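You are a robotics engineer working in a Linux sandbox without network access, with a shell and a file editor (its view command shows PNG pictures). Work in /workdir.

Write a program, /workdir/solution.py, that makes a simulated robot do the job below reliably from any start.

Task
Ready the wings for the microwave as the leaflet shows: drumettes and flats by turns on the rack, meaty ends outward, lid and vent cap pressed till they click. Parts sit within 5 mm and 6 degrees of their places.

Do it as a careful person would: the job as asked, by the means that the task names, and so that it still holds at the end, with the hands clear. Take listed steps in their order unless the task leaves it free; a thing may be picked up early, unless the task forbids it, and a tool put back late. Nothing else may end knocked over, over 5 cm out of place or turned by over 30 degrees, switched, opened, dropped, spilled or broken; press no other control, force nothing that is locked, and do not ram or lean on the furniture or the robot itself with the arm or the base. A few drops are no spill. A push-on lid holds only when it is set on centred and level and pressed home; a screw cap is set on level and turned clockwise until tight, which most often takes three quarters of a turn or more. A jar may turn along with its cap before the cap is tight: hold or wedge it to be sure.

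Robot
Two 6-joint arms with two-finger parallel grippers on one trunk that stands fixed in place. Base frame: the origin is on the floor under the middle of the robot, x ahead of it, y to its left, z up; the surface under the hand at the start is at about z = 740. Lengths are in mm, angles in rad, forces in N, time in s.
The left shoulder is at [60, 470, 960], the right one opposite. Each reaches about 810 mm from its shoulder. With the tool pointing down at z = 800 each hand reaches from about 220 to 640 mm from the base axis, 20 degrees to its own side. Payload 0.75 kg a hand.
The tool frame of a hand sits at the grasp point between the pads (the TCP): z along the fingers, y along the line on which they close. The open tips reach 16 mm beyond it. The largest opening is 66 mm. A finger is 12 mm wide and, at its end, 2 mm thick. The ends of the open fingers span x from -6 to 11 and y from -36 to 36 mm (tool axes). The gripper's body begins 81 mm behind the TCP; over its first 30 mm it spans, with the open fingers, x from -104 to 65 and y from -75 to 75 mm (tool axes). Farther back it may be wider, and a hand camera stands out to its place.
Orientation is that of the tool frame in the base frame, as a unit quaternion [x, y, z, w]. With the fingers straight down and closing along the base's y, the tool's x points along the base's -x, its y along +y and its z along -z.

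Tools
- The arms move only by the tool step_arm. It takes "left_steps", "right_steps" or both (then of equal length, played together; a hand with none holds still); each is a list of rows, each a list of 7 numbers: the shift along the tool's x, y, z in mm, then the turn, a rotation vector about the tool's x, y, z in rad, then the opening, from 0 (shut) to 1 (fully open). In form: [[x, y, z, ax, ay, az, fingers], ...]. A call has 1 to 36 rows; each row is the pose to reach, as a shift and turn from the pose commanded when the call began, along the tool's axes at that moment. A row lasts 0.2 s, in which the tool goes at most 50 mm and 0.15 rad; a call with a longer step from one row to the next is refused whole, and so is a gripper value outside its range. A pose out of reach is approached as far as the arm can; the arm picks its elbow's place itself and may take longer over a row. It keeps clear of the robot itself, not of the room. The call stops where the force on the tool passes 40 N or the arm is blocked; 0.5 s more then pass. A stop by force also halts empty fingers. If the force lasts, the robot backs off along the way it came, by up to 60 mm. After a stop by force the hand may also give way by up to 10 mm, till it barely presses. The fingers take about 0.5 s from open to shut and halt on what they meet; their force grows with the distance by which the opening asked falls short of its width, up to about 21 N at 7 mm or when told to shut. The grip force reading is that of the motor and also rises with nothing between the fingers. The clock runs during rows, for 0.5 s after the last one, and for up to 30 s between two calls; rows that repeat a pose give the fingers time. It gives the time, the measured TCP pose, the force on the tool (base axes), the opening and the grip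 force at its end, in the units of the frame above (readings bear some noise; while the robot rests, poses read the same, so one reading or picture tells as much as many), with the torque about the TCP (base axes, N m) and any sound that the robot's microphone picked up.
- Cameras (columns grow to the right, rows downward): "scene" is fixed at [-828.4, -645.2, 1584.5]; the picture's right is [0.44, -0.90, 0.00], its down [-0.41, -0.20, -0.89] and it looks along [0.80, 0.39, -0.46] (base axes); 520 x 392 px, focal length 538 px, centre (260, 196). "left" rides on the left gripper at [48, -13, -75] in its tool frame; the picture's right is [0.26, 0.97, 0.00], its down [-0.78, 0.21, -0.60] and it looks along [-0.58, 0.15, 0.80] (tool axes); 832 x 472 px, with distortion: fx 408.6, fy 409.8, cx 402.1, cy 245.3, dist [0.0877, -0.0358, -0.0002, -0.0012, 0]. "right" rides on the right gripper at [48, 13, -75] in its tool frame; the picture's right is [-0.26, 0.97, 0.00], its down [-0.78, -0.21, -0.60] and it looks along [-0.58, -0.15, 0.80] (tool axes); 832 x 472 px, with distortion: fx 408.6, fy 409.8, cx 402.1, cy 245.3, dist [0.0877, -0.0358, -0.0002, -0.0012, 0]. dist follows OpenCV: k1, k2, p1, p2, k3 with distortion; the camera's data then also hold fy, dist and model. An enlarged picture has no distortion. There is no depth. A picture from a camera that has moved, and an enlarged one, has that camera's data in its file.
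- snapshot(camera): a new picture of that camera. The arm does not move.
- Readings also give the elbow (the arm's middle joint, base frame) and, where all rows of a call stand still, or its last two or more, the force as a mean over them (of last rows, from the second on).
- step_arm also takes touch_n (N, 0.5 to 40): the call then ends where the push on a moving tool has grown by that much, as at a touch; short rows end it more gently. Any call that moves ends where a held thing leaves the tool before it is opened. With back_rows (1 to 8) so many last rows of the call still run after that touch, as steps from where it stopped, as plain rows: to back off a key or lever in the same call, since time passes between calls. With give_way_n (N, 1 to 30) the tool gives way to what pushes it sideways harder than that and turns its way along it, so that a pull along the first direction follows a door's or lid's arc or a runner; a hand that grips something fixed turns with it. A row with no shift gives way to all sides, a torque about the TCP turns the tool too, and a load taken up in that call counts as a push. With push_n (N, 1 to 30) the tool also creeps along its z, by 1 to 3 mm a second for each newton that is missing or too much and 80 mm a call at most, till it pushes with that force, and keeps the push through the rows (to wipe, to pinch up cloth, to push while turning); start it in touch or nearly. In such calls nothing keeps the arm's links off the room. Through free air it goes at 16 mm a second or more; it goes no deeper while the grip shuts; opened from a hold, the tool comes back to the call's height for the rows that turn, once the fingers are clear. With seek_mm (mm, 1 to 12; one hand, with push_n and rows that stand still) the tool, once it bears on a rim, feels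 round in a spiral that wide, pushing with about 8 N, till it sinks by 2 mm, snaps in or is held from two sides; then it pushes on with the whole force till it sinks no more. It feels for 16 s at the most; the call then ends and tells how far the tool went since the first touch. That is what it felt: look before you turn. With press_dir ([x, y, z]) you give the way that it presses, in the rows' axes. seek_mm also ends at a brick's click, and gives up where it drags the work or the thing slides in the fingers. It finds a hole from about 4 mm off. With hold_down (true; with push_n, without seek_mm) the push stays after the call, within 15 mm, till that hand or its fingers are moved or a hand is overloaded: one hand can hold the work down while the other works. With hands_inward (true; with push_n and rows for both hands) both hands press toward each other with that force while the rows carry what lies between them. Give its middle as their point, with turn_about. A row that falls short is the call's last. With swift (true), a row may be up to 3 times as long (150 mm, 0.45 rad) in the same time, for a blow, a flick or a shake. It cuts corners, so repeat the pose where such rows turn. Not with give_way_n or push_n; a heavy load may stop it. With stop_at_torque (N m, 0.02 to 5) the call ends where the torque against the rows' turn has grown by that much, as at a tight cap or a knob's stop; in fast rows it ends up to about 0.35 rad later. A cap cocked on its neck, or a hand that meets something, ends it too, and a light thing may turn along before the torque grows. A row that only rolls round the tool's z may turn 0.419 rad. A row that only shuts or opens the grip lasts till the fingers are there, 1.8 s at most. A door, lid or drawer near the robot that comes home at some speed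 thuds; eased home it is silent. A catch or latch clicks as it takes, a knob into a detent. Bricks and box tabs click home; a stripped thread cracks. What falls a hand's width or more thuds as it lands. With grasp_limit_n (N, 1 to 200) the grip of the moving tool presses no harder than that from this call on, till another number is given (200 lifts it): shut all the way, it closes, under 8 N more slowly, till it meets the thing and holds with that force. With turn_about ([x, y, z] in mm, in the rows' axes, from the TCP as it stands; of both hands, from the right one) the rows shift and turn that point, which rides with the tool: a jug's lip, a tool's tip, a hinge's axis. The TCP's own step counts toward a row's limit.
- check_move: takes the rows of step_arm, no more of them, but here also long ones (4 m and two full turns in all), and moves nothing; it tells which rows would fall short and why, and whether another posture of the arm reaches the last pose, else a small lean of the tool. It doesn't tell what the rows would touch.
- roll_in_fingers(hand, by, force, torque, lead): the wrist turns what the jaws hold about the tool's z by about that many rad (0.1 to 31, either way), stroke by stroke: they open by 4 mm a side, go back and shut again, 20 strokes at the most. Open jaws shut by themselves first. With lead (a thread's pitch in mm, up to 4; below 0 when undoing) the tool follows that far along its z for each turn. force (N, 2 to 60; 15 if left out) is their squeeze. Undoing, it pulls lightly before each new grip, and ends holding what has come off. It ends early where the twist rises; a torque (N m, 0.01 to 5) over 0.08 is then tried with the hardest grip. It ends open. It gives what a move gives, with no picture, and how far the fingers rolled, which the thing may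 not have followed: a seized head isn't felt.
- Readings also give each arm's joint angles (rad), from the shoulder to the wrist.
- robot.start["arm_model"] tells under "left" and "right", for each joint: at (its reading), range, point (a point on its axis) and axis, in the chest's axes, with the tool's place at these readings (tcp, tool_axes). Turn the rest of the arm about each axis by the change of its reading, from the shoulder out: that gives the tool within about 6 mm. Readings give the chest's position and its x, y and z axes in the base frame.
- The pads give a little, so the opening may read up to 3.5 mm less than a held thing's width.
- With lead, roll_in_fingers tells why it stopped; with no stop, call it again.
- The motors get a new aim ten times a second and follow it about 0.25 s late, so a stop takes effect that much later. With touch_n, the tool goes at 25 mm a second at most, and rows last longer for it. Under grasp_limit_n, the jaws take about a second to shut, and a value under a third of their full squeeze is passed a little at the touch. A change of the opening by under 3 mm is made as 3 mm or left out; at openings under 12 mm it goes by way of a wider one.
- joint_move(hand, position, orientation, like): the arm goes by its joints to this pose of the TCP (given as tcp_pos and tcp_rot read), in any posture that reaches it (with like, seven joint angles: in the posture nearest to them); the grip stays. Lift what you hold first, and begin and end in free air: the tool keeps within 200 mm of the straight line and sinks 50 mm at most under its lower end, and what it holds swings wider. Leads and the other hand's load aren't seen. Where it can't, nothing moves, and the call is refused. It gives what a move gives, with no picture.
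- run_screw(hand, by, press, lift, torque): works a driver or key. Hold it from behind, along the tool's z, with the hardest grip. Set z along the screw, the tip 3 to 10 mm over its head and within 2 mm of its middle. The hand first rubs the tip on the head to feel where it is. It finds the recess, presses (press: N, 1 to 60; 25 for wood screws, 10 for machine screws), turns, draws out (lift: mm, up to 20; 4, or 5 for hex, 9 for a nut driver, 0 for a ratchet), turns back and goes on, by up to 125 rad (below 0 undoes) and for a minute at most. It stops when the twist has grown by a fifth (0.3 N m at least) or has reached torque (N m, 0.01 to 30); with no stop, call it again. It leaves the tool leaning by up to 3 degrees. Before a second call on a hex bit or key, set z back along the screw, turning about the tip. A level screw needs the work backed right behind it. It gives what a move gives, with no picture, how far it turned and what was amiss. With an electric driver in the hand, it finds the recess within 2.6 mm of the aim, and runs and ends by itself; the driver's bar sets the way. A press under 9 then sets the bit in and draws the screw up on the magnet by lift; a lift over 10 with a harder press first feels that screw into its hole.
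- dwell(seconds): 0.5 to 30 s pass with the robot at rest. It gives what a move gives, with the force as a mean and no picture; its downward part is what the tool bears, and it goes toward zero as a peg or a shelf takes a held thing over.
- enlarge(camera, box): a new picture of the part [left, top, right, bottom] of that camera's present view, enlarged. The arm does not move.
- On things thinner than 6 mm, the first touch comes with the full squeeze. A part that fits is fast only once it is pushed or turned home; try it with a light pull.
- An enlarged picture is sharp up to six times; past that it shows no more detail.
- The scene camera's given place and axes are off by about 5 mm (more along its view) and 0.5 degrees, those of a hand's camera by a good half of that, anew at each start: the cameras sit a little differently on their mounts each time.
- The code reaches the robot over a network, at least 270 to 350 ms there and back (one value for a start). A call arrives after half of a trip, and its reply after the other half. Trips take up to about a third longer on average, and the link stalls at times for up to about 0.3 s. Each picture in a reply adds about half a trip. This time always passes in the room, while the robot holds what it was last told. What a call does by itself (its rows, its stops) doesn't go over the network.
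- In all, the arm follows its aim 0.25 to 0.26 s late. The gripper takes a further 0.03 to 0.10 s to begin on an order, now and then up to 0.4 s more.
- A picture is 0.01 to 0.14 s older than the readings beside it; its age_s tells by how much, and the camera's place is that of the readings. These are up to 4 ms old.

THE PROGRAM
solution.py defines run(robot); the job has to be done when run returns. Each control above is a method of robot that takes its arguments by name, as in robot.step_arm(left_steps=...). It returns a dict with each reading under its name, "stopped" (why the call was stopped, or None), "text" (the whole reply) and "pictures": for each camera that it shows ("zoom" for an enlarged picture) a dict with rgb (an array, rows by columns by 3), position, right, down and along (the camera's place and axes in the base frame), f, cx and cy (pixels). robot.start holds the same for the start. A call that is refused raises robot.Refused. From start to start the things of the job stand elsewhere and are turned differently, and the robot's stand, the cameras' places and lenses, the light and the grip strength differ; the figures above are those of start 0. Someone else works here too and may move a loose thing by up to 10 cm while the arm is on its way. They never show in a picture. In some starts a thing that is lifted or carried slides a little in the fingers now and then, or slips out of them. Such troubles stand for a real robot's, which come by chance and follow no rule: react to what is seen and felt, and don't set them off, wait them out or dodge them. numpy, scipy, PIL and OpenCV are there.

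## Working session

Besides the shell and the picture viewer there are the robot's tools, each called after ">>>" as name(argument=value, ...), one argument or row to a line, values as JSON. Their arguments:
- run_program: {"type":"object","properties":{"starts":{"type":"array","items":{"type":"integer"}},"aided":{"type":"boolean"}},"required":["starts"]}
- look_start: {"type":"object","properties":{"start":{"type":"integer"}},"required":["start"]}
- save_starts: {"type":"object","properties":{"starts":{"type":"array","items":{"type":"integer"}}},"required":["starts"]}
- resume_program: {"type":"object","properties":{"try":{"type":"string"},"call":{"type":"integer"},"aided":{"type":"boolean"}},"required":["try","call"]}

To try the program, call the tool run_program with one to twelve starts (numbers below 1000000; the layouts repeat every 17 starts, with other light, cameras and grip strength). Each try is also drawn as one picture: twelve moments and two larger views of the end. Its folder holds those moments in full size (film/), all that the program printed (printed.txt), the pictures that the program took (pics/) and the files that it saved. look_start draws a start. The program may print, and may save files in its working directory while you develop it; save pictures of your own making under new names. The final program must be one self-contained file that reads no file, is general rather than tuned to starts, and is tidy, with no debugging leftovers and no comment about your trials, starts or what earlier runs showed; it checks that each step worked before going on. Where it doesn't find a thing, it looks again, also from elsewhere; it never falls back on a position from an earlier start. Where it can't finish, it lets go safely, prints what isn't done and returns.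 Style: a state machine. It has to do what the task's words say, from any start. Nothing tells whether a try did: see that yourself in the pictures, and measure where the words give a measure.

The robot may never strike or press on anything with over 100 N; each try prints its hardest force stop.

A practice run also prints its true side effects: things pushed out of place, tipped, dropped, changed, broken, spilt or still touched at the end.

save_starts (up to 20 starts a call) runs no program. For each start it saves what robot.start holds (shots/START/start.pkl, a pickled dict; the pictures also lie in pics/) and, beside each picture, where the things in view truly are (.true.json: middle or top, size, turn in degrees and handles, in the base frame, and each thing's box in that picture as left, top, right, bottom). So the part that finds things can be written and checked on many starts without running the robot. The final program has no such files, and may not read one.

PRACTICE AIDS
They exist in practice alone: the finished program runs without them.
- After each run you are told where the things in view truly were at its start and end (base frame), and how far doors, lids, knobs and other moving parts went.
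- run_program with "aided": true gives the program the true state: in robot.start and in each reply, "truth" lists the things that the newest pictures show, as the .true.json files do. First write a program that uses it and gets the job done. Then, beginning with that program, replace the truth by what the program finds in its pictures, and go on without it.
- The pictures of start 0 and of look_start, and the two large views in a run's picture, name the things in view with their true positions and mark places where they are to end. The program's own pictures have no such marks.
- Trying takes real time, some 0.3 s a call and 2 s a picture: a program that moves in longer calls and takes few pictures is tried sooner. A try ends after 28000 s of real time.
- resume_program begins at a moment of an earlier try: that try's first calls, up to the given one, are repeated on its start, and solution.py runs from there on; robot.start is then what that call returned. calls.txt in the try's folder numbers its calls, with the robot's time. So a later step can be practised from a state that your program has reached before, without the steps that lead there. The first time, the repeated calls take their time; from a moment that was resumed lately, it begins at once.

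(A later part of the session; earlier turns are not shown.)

```bash
cd /workdir; ls; wc -l src/* dev/*; cat dev/mk.sh; cat runs/015_start7/printed.txt | cut -c1-220
```

```text
__pycache__
dev
pics
runs
shots
solution.py
src
start0
     123 src/a_geometry.py
      74 src/b_camera.py
      87 src/c_shapes.py
     100 src/d_parts.py
      70 src/f_calibration.py
     126 src/g_arm.py
     101 src/h_bench.py
      58 dev/base.py
      40 dev/bundle.py
      13 dev/c1.py
      26 dev/dv.py
     369 dev/err16.pkl
     837 dev/err16b.pkl
     358 dev/err33.pkl
     882 dev/err33b.pkl
     359 dev/err50.pkl
     801 dev/err50b.pkl
      32 dev/f1.py
      31 dev/g1.py
      14 dev/g2.py
      35 dev/g3.py
      35 dev/g4.py
      26 dev/g5.py
      11 dev/g6.py
      18 dev/k1.py
      23 dev/kin0.py
       5 dev/mk.sh
      13 dev/mont.py
      17 dev/o1.py
      31 dev/o2.py
      19 dev/o3.py
      51 dev/o4.py
      17 dev/o5.py
      29 dev/o6.py
      12 dev/o7.py
      26 dev/o8.py
      11 dev/plot.py
      13 dev/s1.py
       7 dev/s2.py
      37 dev/t1.py
      32 dev/t2.py
      14 dev/t3.py
      23 dev/t4.py
      21 dev/t5.py
      27 dev/t6.py
      25 dev/t7.py
      21 dev/u1.py
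      20 dev/u2.py
      71 dev/u3.py
      73 dev/vis0.py
      34 dev/wrap.py
   49852 dev/zooms.pkl
   55150 total
#!/bin/bash
# mk.sh [devfile]: builds solution.py
cd /workdir; cat src/[a-z]_*.py > solution.py
if [ -n "$1" ]; then cat dev/wrap.py dev/$1 >> solution.py; fi
python3 -m py_compile solution.py && wc -l solution.py
6 sight left rack (array([ 5.85, 21.82,  0.  ]), np.float64(0.2))
8 sight left rack (array([6.75, 6.25, 0.  ]), np.float64(0.4))
10 sight left rack (array([3.19, 2.28, 0.  ]), np.float64(0.3))
13 sight left rack (array([1.8 , 4.35, 0.  ]), np.float64(0.4))
16 sight left rack (array([0.77, 5.04, 0.  ]), np.float64(0.4))
18 sight left rack (array([0.06, 4.79, 0.  ]), np.float64(0.2))
20 sight left rack (array([0.01, 4.81, 0.  ]), np.float64(0.2))
23 sight left rack (array([0.07, 4.83, 0.  ]), np.float64(0.2))
25 sight left rack (array([-0.14,  4.95,  0.  ]), np.float64(0.3))
28 sight left rack (array([0.21, 5.13, 0.  ]), np.float64(0.3))
[-0.   -0.44 -0.19  1.41  1.36  5.37  6.99 -1.29 -7.96 -0.26  0.04  0.03 -0.47  0.17  0.47] [1.   0.27 0.12 0.04 0.1  0.37 0.49 0.61 0.78 0.07 0.08 0.35 1.26 0.13 0.2 ]
31 sight right dish (array([-4.7 , -3.91,  0.  ]), np.float64(0.2))
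33 sight right dish (array([-8.09, -6.39,  0.  ]), np.float64(0.4))
35 sight right dish (array([-7.82, -7.93,  0.  ]), np.float64(0.2))
38 sight right dish (array([-8.06, -5.98,  0.  ]), np.float64(0.4))
42 sight right dish (array([-8.4 , -5.96,  0.  ]), np.float64(0.5))
45 sight right dish (array([-7.06, -7.47,  0.  ]), np.float64(1.5))
48 sight right dish (array([-8.44, -3.61,  0.  ]), np.float64(1.3))
50 sight right dish (array([-7.61, -5.37,  0.  ]), np.float64(0.5))
53 sight right dish (array([-8.01, -5.33,  0.  ]), np.float64(0.5))
55 sight right dish (array([-8.03, -5.01,  0.  ]), np.float64(0.5))
[ 0.   -0.27 -0.12 -1.91  3.2   0.27 -1.45 -0.23  1.11 -0.04  0.51  0.   -0.4  -0.22  0.27] [1.   0.19 0.1  0.03 0.1  0.37 0.52 0.56 0.74 0.07 0.09 0.35 1.11 0.14 0.13]
58 sight left dish (array([-0.35,  4.07,  0.  ]), np.float64(0.6))
60 sight left rack (array([-0.27,  4.9 ,  0.  ]), np.float64(0.3))
tilt 0.45
63 sight left rack (array([-0.46,  5.23,  0.  ]), np.float64(0.7))
  at grasp [-1.49 -1.12 -0.88 -0.38 -0.7  -0.24]
  width 52.9
69   held rack share 0.61 n 96 [-1.38 -0.66 -1.09 -0.    0.6   0.07] pos [676.35 187.42 740.33] tilt 0.0 true [677. 182. 740.   0.] w 52.9
71   held rack share 0.63 n 98 [ 0.19  0.01 -0.05  0.2  -0.41  0.23] pos [675.72 187.08 785.31] tilt 0.4 true [676. 182. 784.   0.] w 52.9
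75   held rack share 0.67 n 104 [ 0.01 -0.   -0.01 -0.01  0.02 -0.05] pos [406.92 -77.09 804.06] tilt 0.3 true [406. -81. 804.   0.] w 52.9
77   held rack share 0.73 n 114 [-0.03  0.01  0.04  0.03 -0.    0.06] pos [408.4  -75.44 775.88] tilt 0.4 true [408. -79. 776.   0.] w 52.9
  lowered [-0.51 -1.66  2.64] F [ 1.7 -2.1  3.2] []
79   held rack share 0.64 n 101 [ 0.05  0.02 -0.09 -0.11  0.15 -0.18] pos [405.4  -78.82 744.37] tilt 0.3 true [405. -83. 745.   0.] w 52.9
  released [404. -82. 745.   0.] []
87 sight right rack (array([-7.76, -5.15,  0.  ]), np.float64(0.9))
MARK pot 87
89 sight right pot None
91 sight right pot (array([-11.34,  -3.81,   0.  ]), np.float64(0.1))
93 sight right pot (array([-10.83,  -4.47,   0.  ]), np.float64(0.7))
tilt 0.0
96 sight right pot (array([-10.92,  -4.75,   0.  ]), np.float64(0.5))
  at grasp [-2.43 -0.89 -0.66  0.8  -0.67  0.09]
  width 44.8
102   held pot share 0.71 n 40 [-1.26 -0.3   0.74 -0.02 -0.16  0.  ] pos [ 272.52 -344.68  739.24] tilt 0.4 true [ 282. -341.  740.    0.] w 44.8
104   held pot share 0.70 n 40 [-0.15  0.09  0.   -0.13 -0.12 -0.01] pos [ 275.06 -343.78  792.89] tilt 1.4 true [ 284. -340.  793.    1.] w 44.8
106   held pot share 0.77 n 43 [-0.39 -0.06  0.3   0.15 -0.12 -0.  ] pos [393.26 -88.79 790.96] tilt 0.9 true [401. -84. 792.   1.] w 44.8
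108   held pot share 0.68 n 38 [-0.07 -0.13  0.    0.15 -0.06 -0.  ] pos [393.37 -87.94 772.32] tilt 0.9 true [401. -83. 773.   1.] w 44.8
  lowered [1.85 1.08 1.7 ] F [-9.1 -8.1  4.2] []
110   held pot share 0.68 n 38 [-0.09  0.34 -0.09 -0.46 -0.35  0.01] pos [397.22 -85.05 748.31] tilt 1.5 true [405. -80. 749.   2.] w 44.8
  released [405. -81. 749.   0.] []
117 sight right pot None
119 sight right pot (array([-8.07, -4.83,  0.  ]), np.float64(0.1))
MARK lid 119
121 sight right lid None
123 sight right lid (array([-9.37, -5.42,  0.  ]), np.float64(0.4))
125 sight right lid (array([-9.69, -5.34,  0.  ]), np.float64(0.4))
tilt 0.0
128 sight right lid (array([-9.74, -5.16,  0.  ]), np.float64(0.6))
  at grasp [-1.61 -0.32  0.43  0.99 -0.86  0.18]
  width 16.5
134   held lid share 0.91 n 42 [-0.75 -0.26  0.98  0.66 -0.2  -0.05] pos [ 360.36 -347.03  739.45] tilt 1.1 true [ 370. -342.  740.    0.] w 16.5
136   held lid share 0.91 n 41 [-0.06  0.06  0.2  -0.13 -0.09 -0.03] pos [ 363.7  -347.74  791.52] tilt 1.6 true [ 373. -342.  792.    1.] w 16.5
139   held lid share 0.80 n 37 [ 0.72  0.21 -2.02 -0.78  2.35  0.07] pos [392.02 -85.49 824.42] tilt 3.5 true [401. -80. 823.   2.] w 16.5
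141   held lid share 0.87 n 39 [ 0.14  0.06 -0.13  0.71  1.23 -0.08] pos [393.61 -87.61 799.54] tilt 2.1 true [402. -82. 798.   2.] w 16.5
  lowered [ 1.66 -0.37  2.32] F [-8.5 -8.   2.5] []
143   held lid share 0.73 n 32 [ 0.1   0.08 -0.36 -1.34  0.31  0.18] pos [397.81 -85.46 792.81] tilt 1.5 true [406. -80. 790.   3.] w 16.5
  push 8 [2.62 0.79 0.77] [-7.96 -8.75  9.21] ['heard: snap']
145   held lid share 0.84 n 38 [-0.03  0.03  0.16  0.21 -1.14  0.02] pos [398.75 -84.42 791.25] tilt 0.4 true [407. -79. 789.   2.] w 16.5
  push 16 [4.18 2.29 0.42] [-8.85 -9.34 16.43] []
147   held lid share 0.89 n 40 [ 0.2   0.08  0.11 -0.19 -0.06  0.08] pos [400.26 -83.01 790.78] tilt 1.3 true [408. -78. 789.   1.] w 16.5
  push 25 [5.75 4.18 0.23] [-11.4  -12.72  24.45] []
149   held lid share 0.87 n 39 [ 0.39  0.07  0.48 -0.1   1.49 -0.05] pos [401.73 -81.33 789.9 ] tilt 2.4 true [410. -76. 789.   1.] w 16.5
  released [411. -75. 790.   0.] []
157 sight right dish (array([-7.76, -5.21,  0.  ]), np.float64(2.1))
MARK cover 157
159 sight right cover (array([-9.57, -7.58,  0.  ]), np.float64(0.4))
161 sight right cover (array([-9.64, -7.37,  0.  ]), np.float64(0.5))
tilt 0.0
164 sight right cover (array([-9.29, -7.05,  0.  ]), np.float64(0.5))
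  at grasp [-0.44 -0.52 -1.27  0.45 -1.17  0.32]
  width 37.5
170   held cover share 0.94 n 108 [-0.23 -0.43 -0.1   0.06  0.04 -0.  ] pos [ 558.69 -370.19  739.65] tilt 0.1 true [ 568. -363.  740.    0.] w 37.5
172   held cover share 0.66 n 76 [-0.23  0.   -0.02 -0.   -0.19  0.03] pos [ 558.37 -371.1   788.61] tilt 0.2 true [ 569. -364.  788.    0.] w 37.5
176   held cover share 0.83 n 95 [-0.02  0.05 -0.1  -0.03 -0.05 -0.01] pos [396.99 -86.75 800.75] tilt 0.1 true [405. -82. 801.   0.] w 37.5
178   held cover share 0.70 n 80 [-0.03 -0.02  0.09  0.01  0.   -0.  ] pos [399.3  -84.98 774.93] tilt 0.5 true [407. -80. 775.   0.] w 37.5
  lowered [0.42 0.29 1.1 ] F [1.6 0.7 3.7] []
180   held cover share 0.48 n 55 [-0.31 -0.12  0.31  0.07 -0.07 -0.  ] pos [400.24 -84.24 761.12] tilt 0.2 true [408. -79. 762.   0.] w 37.5
  released [408. -79. 762.   0.] []
MARK cap 190
192 sight right cap None
194 sight right cap (array([-11.68,  -4.37,   0.  ]), np.float64(0.2))
196 sight right cap (array([-11.32,  -5.32,   0.  ]), np.float64(1.4))
tilt 0.0
199 sight right cap (array([-11.17,  -5.32,   0.  ]), np.float64(1.1))
  at grasp [-2.1  -0.39 -0.6   0.07 -0.94  0.54]
  width 44.0
205   held cap share 0.89 n 17 [-1.06 -0.09 -0.48  1.41 -0.95 -0.05] pos [ 370.09 -450.85  740.78] tilt 1.8 true [ 381. -446.  741.    1.] w 44.0
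207   held cap share 0.85 n 17 [-0.1  -0.05  0.33  1.08 -1.27 -0.05] pos [ 373.31 -450.39  793.43] tilt 3.7 true [ 384. -445.  794.    1.] w 44.0
210   held cap share 0.69 n 18 [-0.8  -0.4   1.   -1.83 -1.32 -0.08] pos [397.73 -83.71 880.86] tilt 2.5 true [405. -80. 882.   5.] w 44.0
212   held cap share 0.87 n 20 [ 0.63  0.16 -0.63  0.77 -0.21 -0.  ] pos [398.41 -84.94 862.29] tilt 0.8 true [406. -80. 863.   4.] w 44.0
  lowered [ 0.29 -0.45 -0.9 ] F [ 1.8 -0.3  2.7] []
214   held cap share 0.85 n 22 [-0.88 -0.27  0.71 -1.87 -1.94 -0.04] pos [400.37 -83.62 843.55] tilt 2.0 true [407. -79. 846.   2.] w 43.7
  push 8 [ 1.56  0.93 -0.33] [ 1.06 -0.36  9.03] []
216   held cap share 0.75 n 21 [-0.63 -0.18  0.55 -2.18  0.47 -0.19] pos [401.61 -82.22 841.34] tilt 3.6 true [408. -78. 845.   2.] w 43.7
  push 16 [ 2.46  1.28 -1.27] [ 0.3  -1.18 16.79] ['heard: snap']
218   held cap share 0.74 n 20 [-0.48 -0.22 -0.2  -2.17 -0.03 -0.48] pos [402.15 -81.9  841.09] tilt 4.0 true [408. -78. 845.   0.] w 43.7
  push 25 [ 3.47  2.71 -5.21] [-1.95 -4.19 23.2 ] []
220   held cap share 0.69 n 18 [ 1.44 -0.16 -4.24 -0.99 -0.61 -0.2 ] pos [402.32 -81.87 841.12] tilt 4.3 true [408. -78. 845.   0.] w 43.4
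  released [409. -78. 845.   0.] []
```

```bash
cd /workdir; cat src/a_geometry.py src/b_camera.py
```

```text
"""Assemble the microwave wing platter as its leaflet shows.

Order: dish, rack, sauce pot, lid, drumettes, flats, cover, vent cap.
Lengths are in mm and angles in rad. A pose is a 4 x 4 matrix in the base frame.
"""
import itertools
from collections import namedtuple

import cv2
import numpy as np
from scipy.ndimage import map_coordinates
from scipy.optimize import least_squares
from scipy.spatial.transform import Rotation

norm, inv = np.linalg.norm, np.linalg.inv
DEG = np.pi / 180
TABLE = 740.0
FULL_OPENING = 66.0


# ---------------------------------------------------------------- poses

def turn(axis, angle):
    """Rotation matrices about the x, y or z axis (0, 1, 2)."""
    i, j = (axis + 1) % 3, (axis + 2) % 3
    m = np.zeros(np.shape(angle) + (3, 3))
    m[..., axis, axis] = 1
    m[..., i, i] = m[..., j, j] = np.cos(angle)
    m[..., j, i] = np.sin(angle)
    m[..., i, j] = -np.sin(angle)
    return m


def frame(rot, pos):
    pose = np.zeros(np.broadcast_shapes(np.shape(rot)[:-2], np.shape(pos)[:-1]) + (4, 4))
    pose[..., :3, :3], pose[..., :3, 3], pose[..., 3, 3] = rot, pos, 1
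    return pose


def level(x, y, z, yaw=0.0):
    return frame(turn(2, yaw), [x, y, z])


def raised(pose, height):
    return level(0, 0, height) @ pose


def nudged(pose, step):
    """The pose shifted by step[:3] and turned about its own origin by step[3:] (base axes)."""
    return frame(Rotation.from_rotvec(step[3:]).as_matrix() @ pose[:3, :3], pose[:3, 3] + step[:3])


def gap(a, b):
    """The step that nudges pose a to pose b."""
    twist = Rotation.from_matrix(b[..., :3, :3] @ np.swapaxes(a[..., :3, :3], -1, -2)).as_rotvec()
    return np.concatenate([b[..., :3, 3] - a[..., :3, 3], twist], axis=-1)


def carry(pose, points):
    return np.asarray(points, float) @ pose[:3, :3].T + pose[:3, 3]


def yaw_of(pose):
    return np.arctan2(pose[1, 0], pose[0, 0])


def tilt_of(pose):
    return np.arccos(min(1.0, pose[2, 2]))


def wrap(angle, period=2 * np.pi):
    return (angle + period / 2) % period - period / 2


def heading_vector(angle):
    return np.stack([np.cos(angle), np.sin(angle), np.zeros_like(angle)], axis=-1)


def circle(radius, z, count=48):
    return radius * heading_vector(np.arange(count) * 2 * np.pi / count) + [0, 0, z]


def hand_rotation(heading, tilt=0.0, roll=0.0):
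    """Fingers down with the camera facing the heading, then swung toward it by tilt and to its left by roll."""
    return turn(2, heading) @ turn(1, -tilt) @ turn(0, roll) @ np.diag([-1.0, 1.0, -1.0])


class Linkage:
    """Kinematics of an arm. Joints: waist, shoulder, elbow, forearm roll, wrist pitch, wrist roll."""
    LOW = np.array([-2.0, -0.9, 0.36, -1.5, 0.3, -2.95])
    HIGH = np.array([2.0, 1.36, 2.6, 1.5, 2.12, 2.95])
    FLANGE = turn(1, np.pi / 2)

    def __init__(self, start, side):
        model = start["arm_model"][side]
        shoulder, elbow, wrist = np.array(model["point"])[[1, 3, 5]]
        self.shoulder = np.array(start["chest position"]) + shoulder @ np.array(start["chest axes"])
        self.upper, self.fore, self.hand = norm(elbow - shoulder), norm(wrist - elbow), norm(model["tcp"] - wrist)

    def forward(self, joints):
        q = np.moveaxis(joints, -1, 0)
        upper = turn(2, q[0]) @ turn(1, q[1] - np.pi / 2)
        fore = upper @ turn(1, q[2])
        rot = fore @ turn(0, q[3]) @ turn(1, q[4]) @ turn(0, q[5]) @ self.FLANGE
        wrist = self.shoulder + self.upper * upper[..., 0] + self.fore * fore[..., 0]
        return frame(rot, wrist + self.hand * rot[..., 2])

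    def inverse(self, pose):
        """Joint angles for tool poses; out of reach, the elbow comes out straight."""
        x, y, z = np.moveaxis(pose[..., :3, 3] - self.hand * pose[..., :3, 2] - self.shoulder, -1, 0)
        bend = (x * x + y * y + z * z - self.upper ** 2 - self.fore ** 2) / (2 * self.upper * self.fore)
        elbow = np.arccos(np.clip(bend, -1, 1))
        waist = np.arctan2(y, x)
        shoulder = np.arctan2(np.hypot(x, y), z) - np.arctan2(self.fore * np.sin(elbow),
                                                              self.upper + self.fore * np.cos(elbow))
        fore = turn(2, waist) @ turn(1, shoulder + elbow - np.pi / 2)
        m = np.swapaxes(fore, -1, -2) @ pose[..., :3, :3] @ self.FLANGE.T
        return np.stack([waist, shoulder, elbow, np.arctan2(m[..., 1, 0], -m[..., 2, 0]),
                         np.arccos(np.clip(m[..., 0, 0], -1, 1)), np.arctan2(m[..., 0, 1], m[..., 0, 2])], axis=-1)

    def slack(self, joints):
        """How far the nearest joint is from the end of its working range."""
        return np.minimum(joints - self.LOW, self.HIGH - joints).min(axis=-1)


# ---------------------------------------------------------------- pictures

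def camera_pose(picture):
    u, _, vt = np.linalg.svd(np.array([picture["right"], picture["down"], picture["along"]], float).T)
    return frame(u @ vt, picture["position"])


def colour_classes(grey, red, warm, green):
    """Maps from -1 to 1 that tell how well each pixel has a named colour."""
    def within(cue, low, high, soft=2):
        return np.clip(np.minimum(cue - low, high - cue) / soft, -1, 1)

    mint = np.minimum(within(green, 6, 22), within(red, -32, -7))
    light = np.median(grey[mint > 0]) if (mint > 0).mean() > 0.03 else 128
    neutral = np.minimum(within(green, -9, 6), within(red, -7, 16))
    return {"mint": mint,
            "black": np.minimum(neutral, within(grey, 0, 0.85 * light, 5)),
            "white": np.minimum(neutral, within(grey, 0.85 * light, 999, 5)),
            "lime": np.minimum(within(green, 24, 200, 4), within(red, -200, -20, 4)),
            "scarlet": np.minimum(within(red, 45, 200, 6), within(warm - red, -15, 7, 3)),
            "sauce": np.minimum(within(red, 35, 200, 6), within(warm - red, 5, 40, 3))}


class View:
    """A hand camera's picture, with the camera's pose and a mask of what is hidden."""

    def __init__(self, picture, pose):
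        self.pose, self.eye = pose, pose[:3, 3]
        self.focal = np.array([picture["f"], picture.get("fy", picture["f"])])
        self.centre = np.array([picture["cx"], picture["cy"]]) - 0.5
        self.distortion = np.array(picture.get("dist", np.zeros(5)), float)
        self.rgb = picture["rgb"]
        self.hidden = np.zeros(self.rgb.shape[:2], np.uint8)
        r, g, b = np.moveaxis(cv2.GaussianBlur(self.rgb.astype(np.float32), (0, 0), 0.8) + 12, -1, 0)
        total = r + g + b
        self.cues = {"grey": np.sqrt(total) * 6, "red": 200 * (r - g) / total, "warm": 200 * (r - b) / total,
                     "green": 200 * (g - (r + b) / 2) / total}
        self.cues.update(colour_classes(**self.cues))

    def project(self, points):
        x, y, z = np.moveaxis((np.asarray(points, float) - self.eye) @ self.pose[:3, :3], -1, 0)
        x, y = x / np.maximum(z, 1.0), y / np.maximum(z, 1.0)
        k1, k2, p1, p2, k3 = self.distortion
        r2 = np.minimum(x * x + y * y, 2.2)
        k = 1 + r2 * (k1 + r2 * (k2 + r2 * k3))
        near = r2 < 2.2
        return np.stack([x * k + near * (2 * p1 * x * y + p2 * (r2 + 2 * x * x)),
                         y * k + near * (p1 * (r2 + 2 * y * y) + 2 * p2 * x * y)], -1) * self.focal + self.centre

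    def outline(self, points, margin=0):
        """Mask of the convex body that these points span."""
        mask = np.zeros_like(self.hidden)
        ahead = (points - self.eye) @ self.pose[:3, 2] > 5
        if ahead.sum() > 2:
            hull = cv2.convexHull(np.clip(self.project(points[ahead]), -8000, 8000).round().astype(np.int32))
            cv2.fillConvexPoly(mask, hull, 1)
            if margin:
                cv2.polylines(mask, [hull], True, 1, 2 * margin)
        return mask

    def hide(self, points, margin=3):
        self.hidden |= self.outline(points, margin)

    def shows(self, pixels, hidden=None):
        hidden = self.hidden if hidden is None else hidden
        limit = np.array(hidden.shape[::-1]) - 3
        inside = ((pixels > 2) & (pixels < limit)).all(axis=-1)
        index = np.clip(pixels, 0, limit).round().astype(int)
        return inside & (hidden[index[..., 1], index[..., 0]] == 0)

    def sample(self, cue, pixels):
        return map_coordinates(self.cues[cue], [pixels[..., 1], pixels[..., 0]], order=1, mode="nearest")
```

```bash
cd /workdir; cat src/c_shapes.py src/d_parts.py
```

```text
# ---------------------------------------------------------------- the parts' shapes

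# An edge is a set of points with their tangents, the way across it, and how a colour cue changes that way.
Edge = namedtuple("Edge", "points along across cue sign")
Fit = namedtuple("Fit", "pose covariance share count")


def ring_edge(eye, radius, z, cue, sign, side=None):
    """A level circle; side keeps only the half that is 'near' to or 'far' from the eye."""
    out = circle(1, 0, int(np.clip(2 * radius, 24, 140)))
    points = radius * out + [0, 0, z]
    facing = (out * (eye - points)).sum(axis=1) / norm(eye - points, axis=1)
    keep = {None: facing < 2, "near": facing > 0.08, "far": facing < 0}[side]
    return Edge(points[keep], np.cross([0, 0, 1], out[keep]), out[keep], cue, sign)


def wall_edge(eye, radius, bottom, top, cue, sign):
    """The two outlines of an upright cylinder."""
    spread = np.arccos(min(1.0, radius / max(1.0, norm(eye[:2]))))
    heights = np.linspace(bottom, top, 12)[1:-1] if spread > 0.5 else np.zeros(0)
    out = heading_vector(np.arctan2(eye[1], eye[0]) + np.repeat([-spread, spread], len(heights)))
    up = np.tile([0.0, 0, 1], (len(out), 1))
    return Edge(radius * out + up * np.tile(heights, 2)[:, None], up, out, cue, sign)


def slat_points(offset=0.0):
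    """Points along the rack's slats, shifted outward by offset, and the outward direction at each."""
    bay, slat, side = np.array(list(itertools.product(range(8), range(7), (-9, 0, 9)))).T
    out = heading_vector(bay * np.pi / 4)
    return out * (52 + 9 * slat + offset)[:, None] + np.cross([0, 0, 1], out) * side[:, None] + [0, 0, 3.2], out


def slat_edges():
    for offset, sign in ((-1.5, 1), (1.5, -1)):
        points, out = slat_points(offset)
        yield Edge(points, np.cross([0, 0, 1], out), out, "grey", sign)


def trace(view, pose, edges, reach, hidden=None):
    """Search across each edge for where the picture shows it: points, normals, found pixels, and which were found."""
    steps = np.arange(-reach - 1, reach + 1.01, 0.5)
    results = []
    for edge in edges:
        points = carry(pose, edge.points)
        pixels = view.project(points)
        keep = view.shows(pixels, hidden)
        points, pixels = points[keep], pixels[keep]
        along = view.project(points + 0.2 * edge.along[keep] @ pose[:3, :3].T) - pixels
        along /= norm(along, axis=1, keepdims=True) + 1e-9
        normal = along[:, ::-1] * [1, -1]
        across = view.project(points + 0.2 * edge.across[keep] @ pose[:3, :3].T) - pixels
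        normal *= np.where((across * normal).sum(axis=1) < 0, -1, 1)[:, None]
        line = pixels[:, None] + steps[:, None] * normal[:, None]
        profile = sum(view.sample(edge.cue, line + k * along[:, None]) for k in (-1.5, 0, 1.5)) / 3
        slope = profile[:, 2:] - profile[:, :-2]
        slope = edge.sign * slope if edge.sign else abs(slope)
        best = 1 + np.argmax(slope[:, 1:-1] / (1 + (steps[2:-2] / reach) ** 2), axis=1)
        before, peak, after = (slope[np.arange(len(best)), best + k] for k in (-1, 0, 1))
        shift = steps[best + 1] + np.clip(0.25 * (before - after) / np.minimum(before - 2 * peak + after, -1e-6), -0.5, 0.5)
        found = pixels + shift[:, None] * normal
        good = (peak > 1.2) & (peak >= 0.97 * np.maximum(before, after)) & view.shows(found, hidden)
        results.append((edge.points[keep], normal, found, good))
    return [np.concatenate(column) for column in zip(*results)]


def fit_edges(view, edges_from, guess, spread, reaches, start=None, hidden=None):
    """Refine a pose till the part's edges lie on the picture's. spread: how far it may lie from the guess."""
    pose = guess if start is None else start
    prior = np.diag(1 / np.asarray(spread, float) ** 2)
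    for reach in reaches:
        local, normal, found, good = trace(view, pose, edges_from(carry(inv(pose), view.eye)), reach, hidden)
        for _ in range(4):
            points = carry(pose, local)
            pixels = view.project(points)
            miss = ((found - pixels) * normal).sum(axis=1)
            slope = np.stack([((view.project(points + 0.1 * e) - pixels) * normal).sum(axis=1) * 10
                              for e in np.eye(3)], axis=1)
            jacobian = np.hstack([slope, np.cross(points - pose[:3, 3], slope)])
            scale = max(0.6, reach / 4)
            weight = good / (scale ** 2 + miss ** 2) / (1 + good.sum() / 60)
            information = jacobian.T @ (weight[:, None] * jacobian)
            pose = nudged(pose, np.linalg.solve(information + prior,
                                                jacobian.T @ (weight * miss) - prior @ gap(guess, pose)))
    count = int((good & (abs(miss) < 1.2)).sum())
    return Fit(pose, inv(information + prior), count / max(1, len(good)), count)


def dish_edges(eye):
    return [ring_edge(eye, 123, 30, "green", 1, "far"), ring_edge(eye, 123, 30, "grey", -1, "near")]


def rack_rim(eye):
    return [ring_edge(eye, 112, 3, "grey", 1, "far"), ring_edge(eye, 112, 0, "grey", 1, "near")]


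def rack_edges(eye):
    return [*rack_rim(eye), *slat_edges()]


def pot_edges(eye):
    return [ring_edge(eye, 23, 48, "grey", -1), ring_edge(eye, 20, 48, "red", -1)]


def lid_edges(eye):
    return [ring_edge(eye, 26.5, 9, "green", -1, "far"), ring_edge(eye, 26.5, 0, "green", -1, "near"),
            wall_edge(eye, 26.5, 0, 9, "green", -1)]


def cap_edges(eye):
    return [ring_edge(eye, 23, 15, "red", -1, "far"), wall_edge(eye, 23, 5, 15, "red", -1)]


def cover_edges(eye):
    return [ring_edge(eye, 129.8, 0, "green", 1, "near"), ring_edge(eye, 129.8, 11.5, "green", 1, "far"),
            ring_edge(eye, 118, 11, "green", -1, "near"), ring_edge(eye, 118, 8.2, "green", -1, "far"),
            ring_edge(eye, 19.1, 94.4, "green", 1, "far"), ring_edge(eye, 12, 94.4, "grey", 1)]


# A stencil lists rings in which a part shows a colour: (colour, weight, inner radius, outer radius, height).
class Part:
    def __init__(self, name, radius, height, outline, edges, stencil):
        self.name, self.radius, self.height = name, radius, height
        self.outline, self.edges, self.stencil = outline, edges, stencil


DISH = Part("dish", 123, 30, dish_edges, dish_edges, [("mint", -1, 0, 112, 30), ("white", 1, 100, 118, 30), ("mint", 2, 130, 146, 30)])
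RACK = Part("rack", 112, 24, rack_rim, rack_edges, [("black", 1, 0, 104, 3), ("black", -1, 118, 130, 3)])
POT = Part("pot", 23, 48, pot_edges, pot_edges, [("sauce", 2, 0, 12, 38), ("white", 1, 20, 24, 48), ("sauce", -1, 27, 40, 38)])
LID = Part("lid", 26.5, 23, lid_edges, lid_edges, [("lime", 1, 0, 24, 10), ("lime", -1, 32, 42, 10)])
CAP = Part("cap", 23, 17, cap_edges, cap_edges, [("scarlet", 1, 0, 21, 16), ("scarlet", -1, 32, 42, 16)])
COVER = Part("cover", 128.5, 94, cover_edges, cover_edges, [("mint", -2, 120, 127, 5), ("mint", 1, 134, 146, 5), ("mint", 1, 30, 105, 5), ("mint", -1, 11, 18, 94)])


def plan_grid(centre, half, step):
    xs, ys = (np.arange(c - half, c + half + 1, step) for c in centre[:2])
    return np.stack([*np.meshgrid(xs, ys, indexing="ij"), np.zeros((len(xs), len(ys)))], axis=-1)


def plan_view(view, cue, grid, z):
    """A cue as seen from straight above at height z; zero where the picture does not show it."""
    pixels = view.project(grid + [0, 0, z])
    return view.sample(cue, pixels) * view.shows(pixels)


def spot(view, stencil, centre, span, foot):
    """The best few places within span of the centre at which the picture's colours match a stencil."""
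    outer = max(ring[3] for ring in stencil)
    step = 4.0 if outer > 80 else 2.5
    grid = plan_grid(centre, span + outer, step)
    radii = norm(plan_grid((0, 0), step * (outer // step), step), axis=-1)
    score = 0
    for colour, weight, low, high, z in stencil:
        kernel = ((radii >= low) & (radii <= high)).astype(np.float32)
        score += weight * cv2.filter2D(plan_view(view, colour, grid, foot + z), -1, kernel / kernel.sum(),
                                       borderType=cv2.BORDER_CONSTANT)
    score /= sum(abs(ring[1]) for ring in stencil)
    score[norm(grid[..., :2] - centre[:2], axis=-1) > span] = -1
    for _ in range(3):
        best = np.unravel_index(np.argmax(score), score.shape)
        if score[best] < 0.25:
            return
        yield grid[best] + [0, 0, foot], score[best]
        score[norm(grid - grid[best], axis=-1) < 0.6 * outer] = -1


def slat_yaw(view, pose):
    """The pose turned about its axis so that the rack's slats lie on the picture's."""
    def contrast(trial):
        pixels = [view.project(carry(trial, slat_points(offset)[0])) for offset in (0, -4.5, 4.5)]
        slat, before, after = (view.sample("grey", p) for p in pixels)
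        return (np.clip(slat - np.maximum(before, after), -2, 4) * view.shows(pixels[0])).sum()

    trials = [pose @ level(0, 0, 0, yaw) for yaw in np.arange(-22.5, 22.5, 0.75) * DEG]
    scores = np.array([contrast(trial) for trial in trials])
    smooth = sum(np.roll(scores, k) for k in range(-6, 7))
    return trials[np.argmax(smooth)]


def fit_part(view, part, guess, spread):
    """Fit a part from a guess that is some millimetres off."""
    wide = np.clip(2.0 * max(spread[:3]) * view.focal[0] / norm(guess[:3, 3] - view.eye), 5, 22)
    fit = fit_edges(view, part.outline, guess, spread, (wide, wide / 2, 3))
    start = slat_yaw(view, fit.pose) if part is RACK else fit.pose
    guess = guess @ level(0, 0, 0, yaw_of(inv(guess) @ start))
    return fit_edges(view, part.edges, guess, spread, (2.5, 2, 2), start)
```

```bash
cd /workdir; cat src/f_calibration.py src/g_arm.py
```

```text
# ---------------------------------------------------------------- calibration

FINGER = np.array([[-3, 0, 16], [8, 0, 16], [8, 3, 16], [-3, 3, 16], [-30, 0, -56], [-5, 0, -56],
                   [26, 19, -41], [-20, 19, -41], [21, 23, -56]])
KNUCKLE = np.array([[17 + 16 * np.cos(a), y, -57 + 16 * np.sin(a)] for a in np.arange(8) * np.pi / 4 for y in (12, 40)])


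class Calibration:
    """Learns how an arm's readings differ from the truth, from pictures of parts that stand level and still.

    The errors: six joint offsets, the camera's seat (shift, turn) and the shoulder's seat (height, two tilts).
    """
    SPREAD = np.array([1, 2, 2, 4, 2, 4, 3, 3, 3, 0.35, 0.35, 0.35, 3, 0.6, 0.6]) * np.repeat([DEG, 1, DEG, 1, DEG], [6, 3, 3, 1, 2])
    NOISE = np.array([0.4, 0.4, 0.4, 0.1 * DEG, 0.1 * DEG])

    def __init__(self, linkage, mount):
        self.linkage, self.mount = linkage, mount
        self.error = np.zeros(len(self.SPREAD))
        self.doubt = np.diag(self.SPREAD ** 2)
        self.sightings = []

    def base(self, error):
        seat = level(*self.linkage.shoulder)
        return nudged(seat, np.array([0, 0, *error[12:15], 0])) @ inv(seat)

    def tool(self, joints):
        """The tool's true pose at these joint readings."""
        return self.base(self.error) @ self.linkage.forward(joints + self.error[:6])

    def joints(self, tool):
        """The joint readings at which the tool truly has this pose."""
        return self.linkage.inverse(inv(self.base(self.error)) @ tool) - self.error[:6]

    def camera(self, joints, error):
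        return self.base(error) @ self.linkage.forward(joints + error[:6]) @ nudged(self.mount, error[6:12])

    def view(self, picture, opening):
        joints = self.linkage.inverse(camera_pose(picture) @ inv(self.mount))
        view = View(picture, self.camera(joints, self.error))
        view.joints, view.tool = joints, self.tool(joints)
        margin = int(6 + 7 * np.sqrt(np.diag(self.doubt)[6:9].max()))
        for body, side in itertools.product((FINGER, KNUCKLE), (1, -1)):
            view.hide(carry(view.tool, (body + [0, opening / 2, 0]) * [1, side, 1]), margin)
        return view

    def learn(self, view, fit, stay, foot):
        """Add a sighting and solve anew. Sightings with the same stay show one part at one place."""
        weight = np.linalg.cholesky(inv(fit.covariance[:5, :5] + np.diag(self.NOISE ** 2))).T
        self.sightings.append((view.joints, inv(view.pose) @ fit.pose, weight, foot, stay))
        joints, seen, weights, feet = (np.array(column) for column in list(zip(*self.sightings))[:4])
        stays = sorted({s[4] for s in self.sightings})
        member = np.array([[s[4] == stay for stay in stays] for s in self.sightings], float)
        n = len(self.error)

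        def misses(x):
            poses = self.camera(joints, x[:n]) @ seen
            miss = np.column_stack([poses[:, :2, 3] - member @ x[n:].reshape(-1, 2), poses[:, 2, 3] - feet,
                                    -poses[:, 1, 2], poses[:, 0, 2]])
            miss = np.einsum("nij,nj->ni", weights, miss)
            size = (miss ** 2).sum(axis=1, keepdims=True) / 12 + 1e-9
            return np.concatenate([(miss * np.sqrt(np.log1p(size) / size)).ravel(), x[:n] / self.SPREAD])

        places = member.T @ (self.camera(joints, self.error) @ seen)[:, :2, 3] / member.sum(axis=0)[:, None]
        solved = least_squares(misses, np.concatenate([self.error, places.ravel()]), x_scale="jac", ftol=1e-5)
        self.error = solved.x[:n]
        self.doubt = inv(solved.jac.T @ solved.jac)[:n, :n]
        self.misfit = np.sqrt((solved.fun[:-n].reshape(-1, 5) ** 2).mean(axis=1))
        return self.camera(view.joints, self.error) @ seen[-1]


# ---------------------------------------------------------------- moving an arm

class Arm:
    """One arm with its camera. Poses given to it and by it are true ones, as far as its calibration knows."""
    PLAY = np.array([6, 13.5, 10.5, 3, 2.5, 5]) / 1000
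    SAG = np.array([0, -18.5, -10, 0, 0, 0]) / 1000

    def __init__(self, robot, side):
        self.robot, self.side = robot, side
        self.linkage = Linkage(robot.start, side)
        self.take_in(robot.start)
        self.calibration = Calibration(self.linkage, inv(self.reading) @ camera_pose(robot.start["pictures"][side]))
        self.command, self.opening = self.reading, FULL_OPENING
        self.sag, self.in_step = self.SAG.copy(), False

    def take_in(self, reply):
        self.reply = reply
        self.reading = frame(Rotation.from_quat(reply[self.side + "_tcp_rot"]).as_matrix(), reply[self.side + "_tcp_pos"])
        self.joints = self.linkage.inverse(self.reading)
        self.width = min(FULL_OPENING, reply[self.side + "_gripper_width"])
        self.force = np.array(reply.get(self.side + "_mean force", reply[self.side + "_contact_force"]))

    @property
    def tool(self):
        return self.calibration.tool(self.joints)

    def look(self):
        return self.calibration.view(self.robot.snapshot(camera=self.side)["pictures"][self.side], self.width)

    def send(self, commands, **options):
        """Run commanded poses as the rows of one call. False if the call was cut short."""
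        steps = inv(self.command) @ np.array(commands)
        rows = np.column_stack([steps[:, :3, 3], Rotation.from_matrix(steps[:, :3, :3]).as_rotvec(),
                                np.full(len(steps), self.opening / FULL_OPENING)])
        self.take_in(self.robot.step_arm(**{self.side + "_steps": rows.round(6).tolist()}, **options))
        if self.reply["stopped"] or "measured one" in self.reply["text"] or "push_n" in options:
            self.command, self.in_step = self.reading, False
            return not self.reply["stopped"]
        self.command = commands[-1]
        return True

    def get_in_step(self):
        """In free air, give the arm an absolute command, so that later rows start from a known one."""
        if not self.in_step:
            self.command = self.linkage.forward(self.joints + self.SAG)
            self.take_in(self.robot.joint_move(hand=self.side, position=self.command[:3, 3].tolist(),
                                               orientation=Rotation.from_matrix(self.command[:3, :3]).as_quat().tolist()))
            self.sag, self.in_step = self.SAG.copy(), True

    def response(self, command, joints):
        """Where friction and gravity leave the joints under a command."""
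        aim = self.linkage.inverse(command) - self.sag
        return np.clip(joints, aim - self.PLAY, aim + self.PLAY)

    def run(self, commands, **options):
        expected = self.joints
        for command in commands:
            expected = self.response(command, expected)
        done = self.send(commands, **options)
        if done:
            self.sag += 0.8 * (expected - self.joints)
        return done

    def move(self, goal, speed=30.0, straight=True):
        """Go to a pose, easing in and out, each joint led past its friction; speed is in mm a row."""
        start, first, last = self.tool, self.joints, self.calibration.joints(goal)
        step = gap(start, goal)

        def path(shares):
            if straight:
                return self.calibration.joints(np.array([nudged(start, step * s) for s in shares]))
            return first + np.outer(shares, last - first)

        probe = self.linkage.forward(path(np.linspace(0, 1, 13)))
        strides = gap(probe[:-1], probe[1:])
        rows = 12 * 1.5 * max(norm(strides[:, :3], axis=1).max() / speed, norm(strides[:, 3:], axis=1).max() / 0.11)
        t = np.linspace(0, 1, int(rows) + 3)[1:]
        lead, at, aims = np.clip(self.linkage.inverse(self.command) - self.sag - first, -self.PLAY, self.PLAY), first, []
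        for joints in path(t * t * (3 - 2 * t)):
            lead = np.clip(lead + 4 * (joints - at), -self.PLAY, self.PLAY)
            aims.append(joints + self.sag + lead)
            at = joints
        return all(self.run(self.linkage.forward(part)) for part in np.array_split(aims, 1 + len(aims) // 25))

    def shift(self, goal, stride=4.0, point=(0, 0, 0), **options):
        """Bring a point of the tool to a place by rows without a turn, which the arm follows most finely."""
        command, joints, commands = self.command.copy(), self.joints, []
        start = carry(self.tool, point)
        for place in np.linspace(start, goal, int(norm(goal - start) / stride) + 3)[1:]:
            for _ in range(12):
                command[:3, 3] += place - carry(self.calibration.tool(self.response(command, joints)), point)
            joints = self.response(command, joints)
            commands.append(command.copy())
        return all(self.run(part, **options) for part in np.array_split(commands, 1 + len(commands) // 36))

    def grip(self, opening):
        self.opening = opening
        return self.send([self.command] * 3)

    def bearing(self, point):
        return np.arctan2(*(np.asarray(point)[:2] - self.linkage.shoulder[:2])[::-1])

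    def strain(self, poses):
        """A cost for poses (last but two axis: poses needed together) that is infinite out of reach."""
        joints = self.calibration.joints(poses)
        cost = (np.maximum(0, 0.62 - joints[..., 2]) * 4) ** 2 + 0.02 * joints[..., 5] ** 2
        return np.where(self.linkage.slack(joints) > 0, cost, np.inf).max(axis=-1)

    def travel(self, goal, height, speed=42.0):
        """Rise to a height if need be, cross over, and come down to the goal."""
        self.rise(height)
        self.get_in_step()
        above = raised(goal, max(0, height - goal[2, 3]))
        return self.move(above, speed, straight=False) and (height <= goal[2, 3] or self.move(goal, speed / 2))

    def rise(self, height):
        if self.tool[2, 3] < height - 8:
            self.move(raised(self.tool, height - self.tool[2, 3]))

    def vantages(self, target, distance, heading, tilt, roll=0.0):
        """Tool poses from which the camera has the target above the fingertips in its picture."""
        rot = hand_rotation(self.bearing(target) + heading, tilt, roll)
        sight = carry(self.calibration.mount, np.multiply.outer(distance, [0, -0.26, 0.966]))
        return frame(rot, target - np.einsum("...ij,...j->...i", rot, sight))
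```

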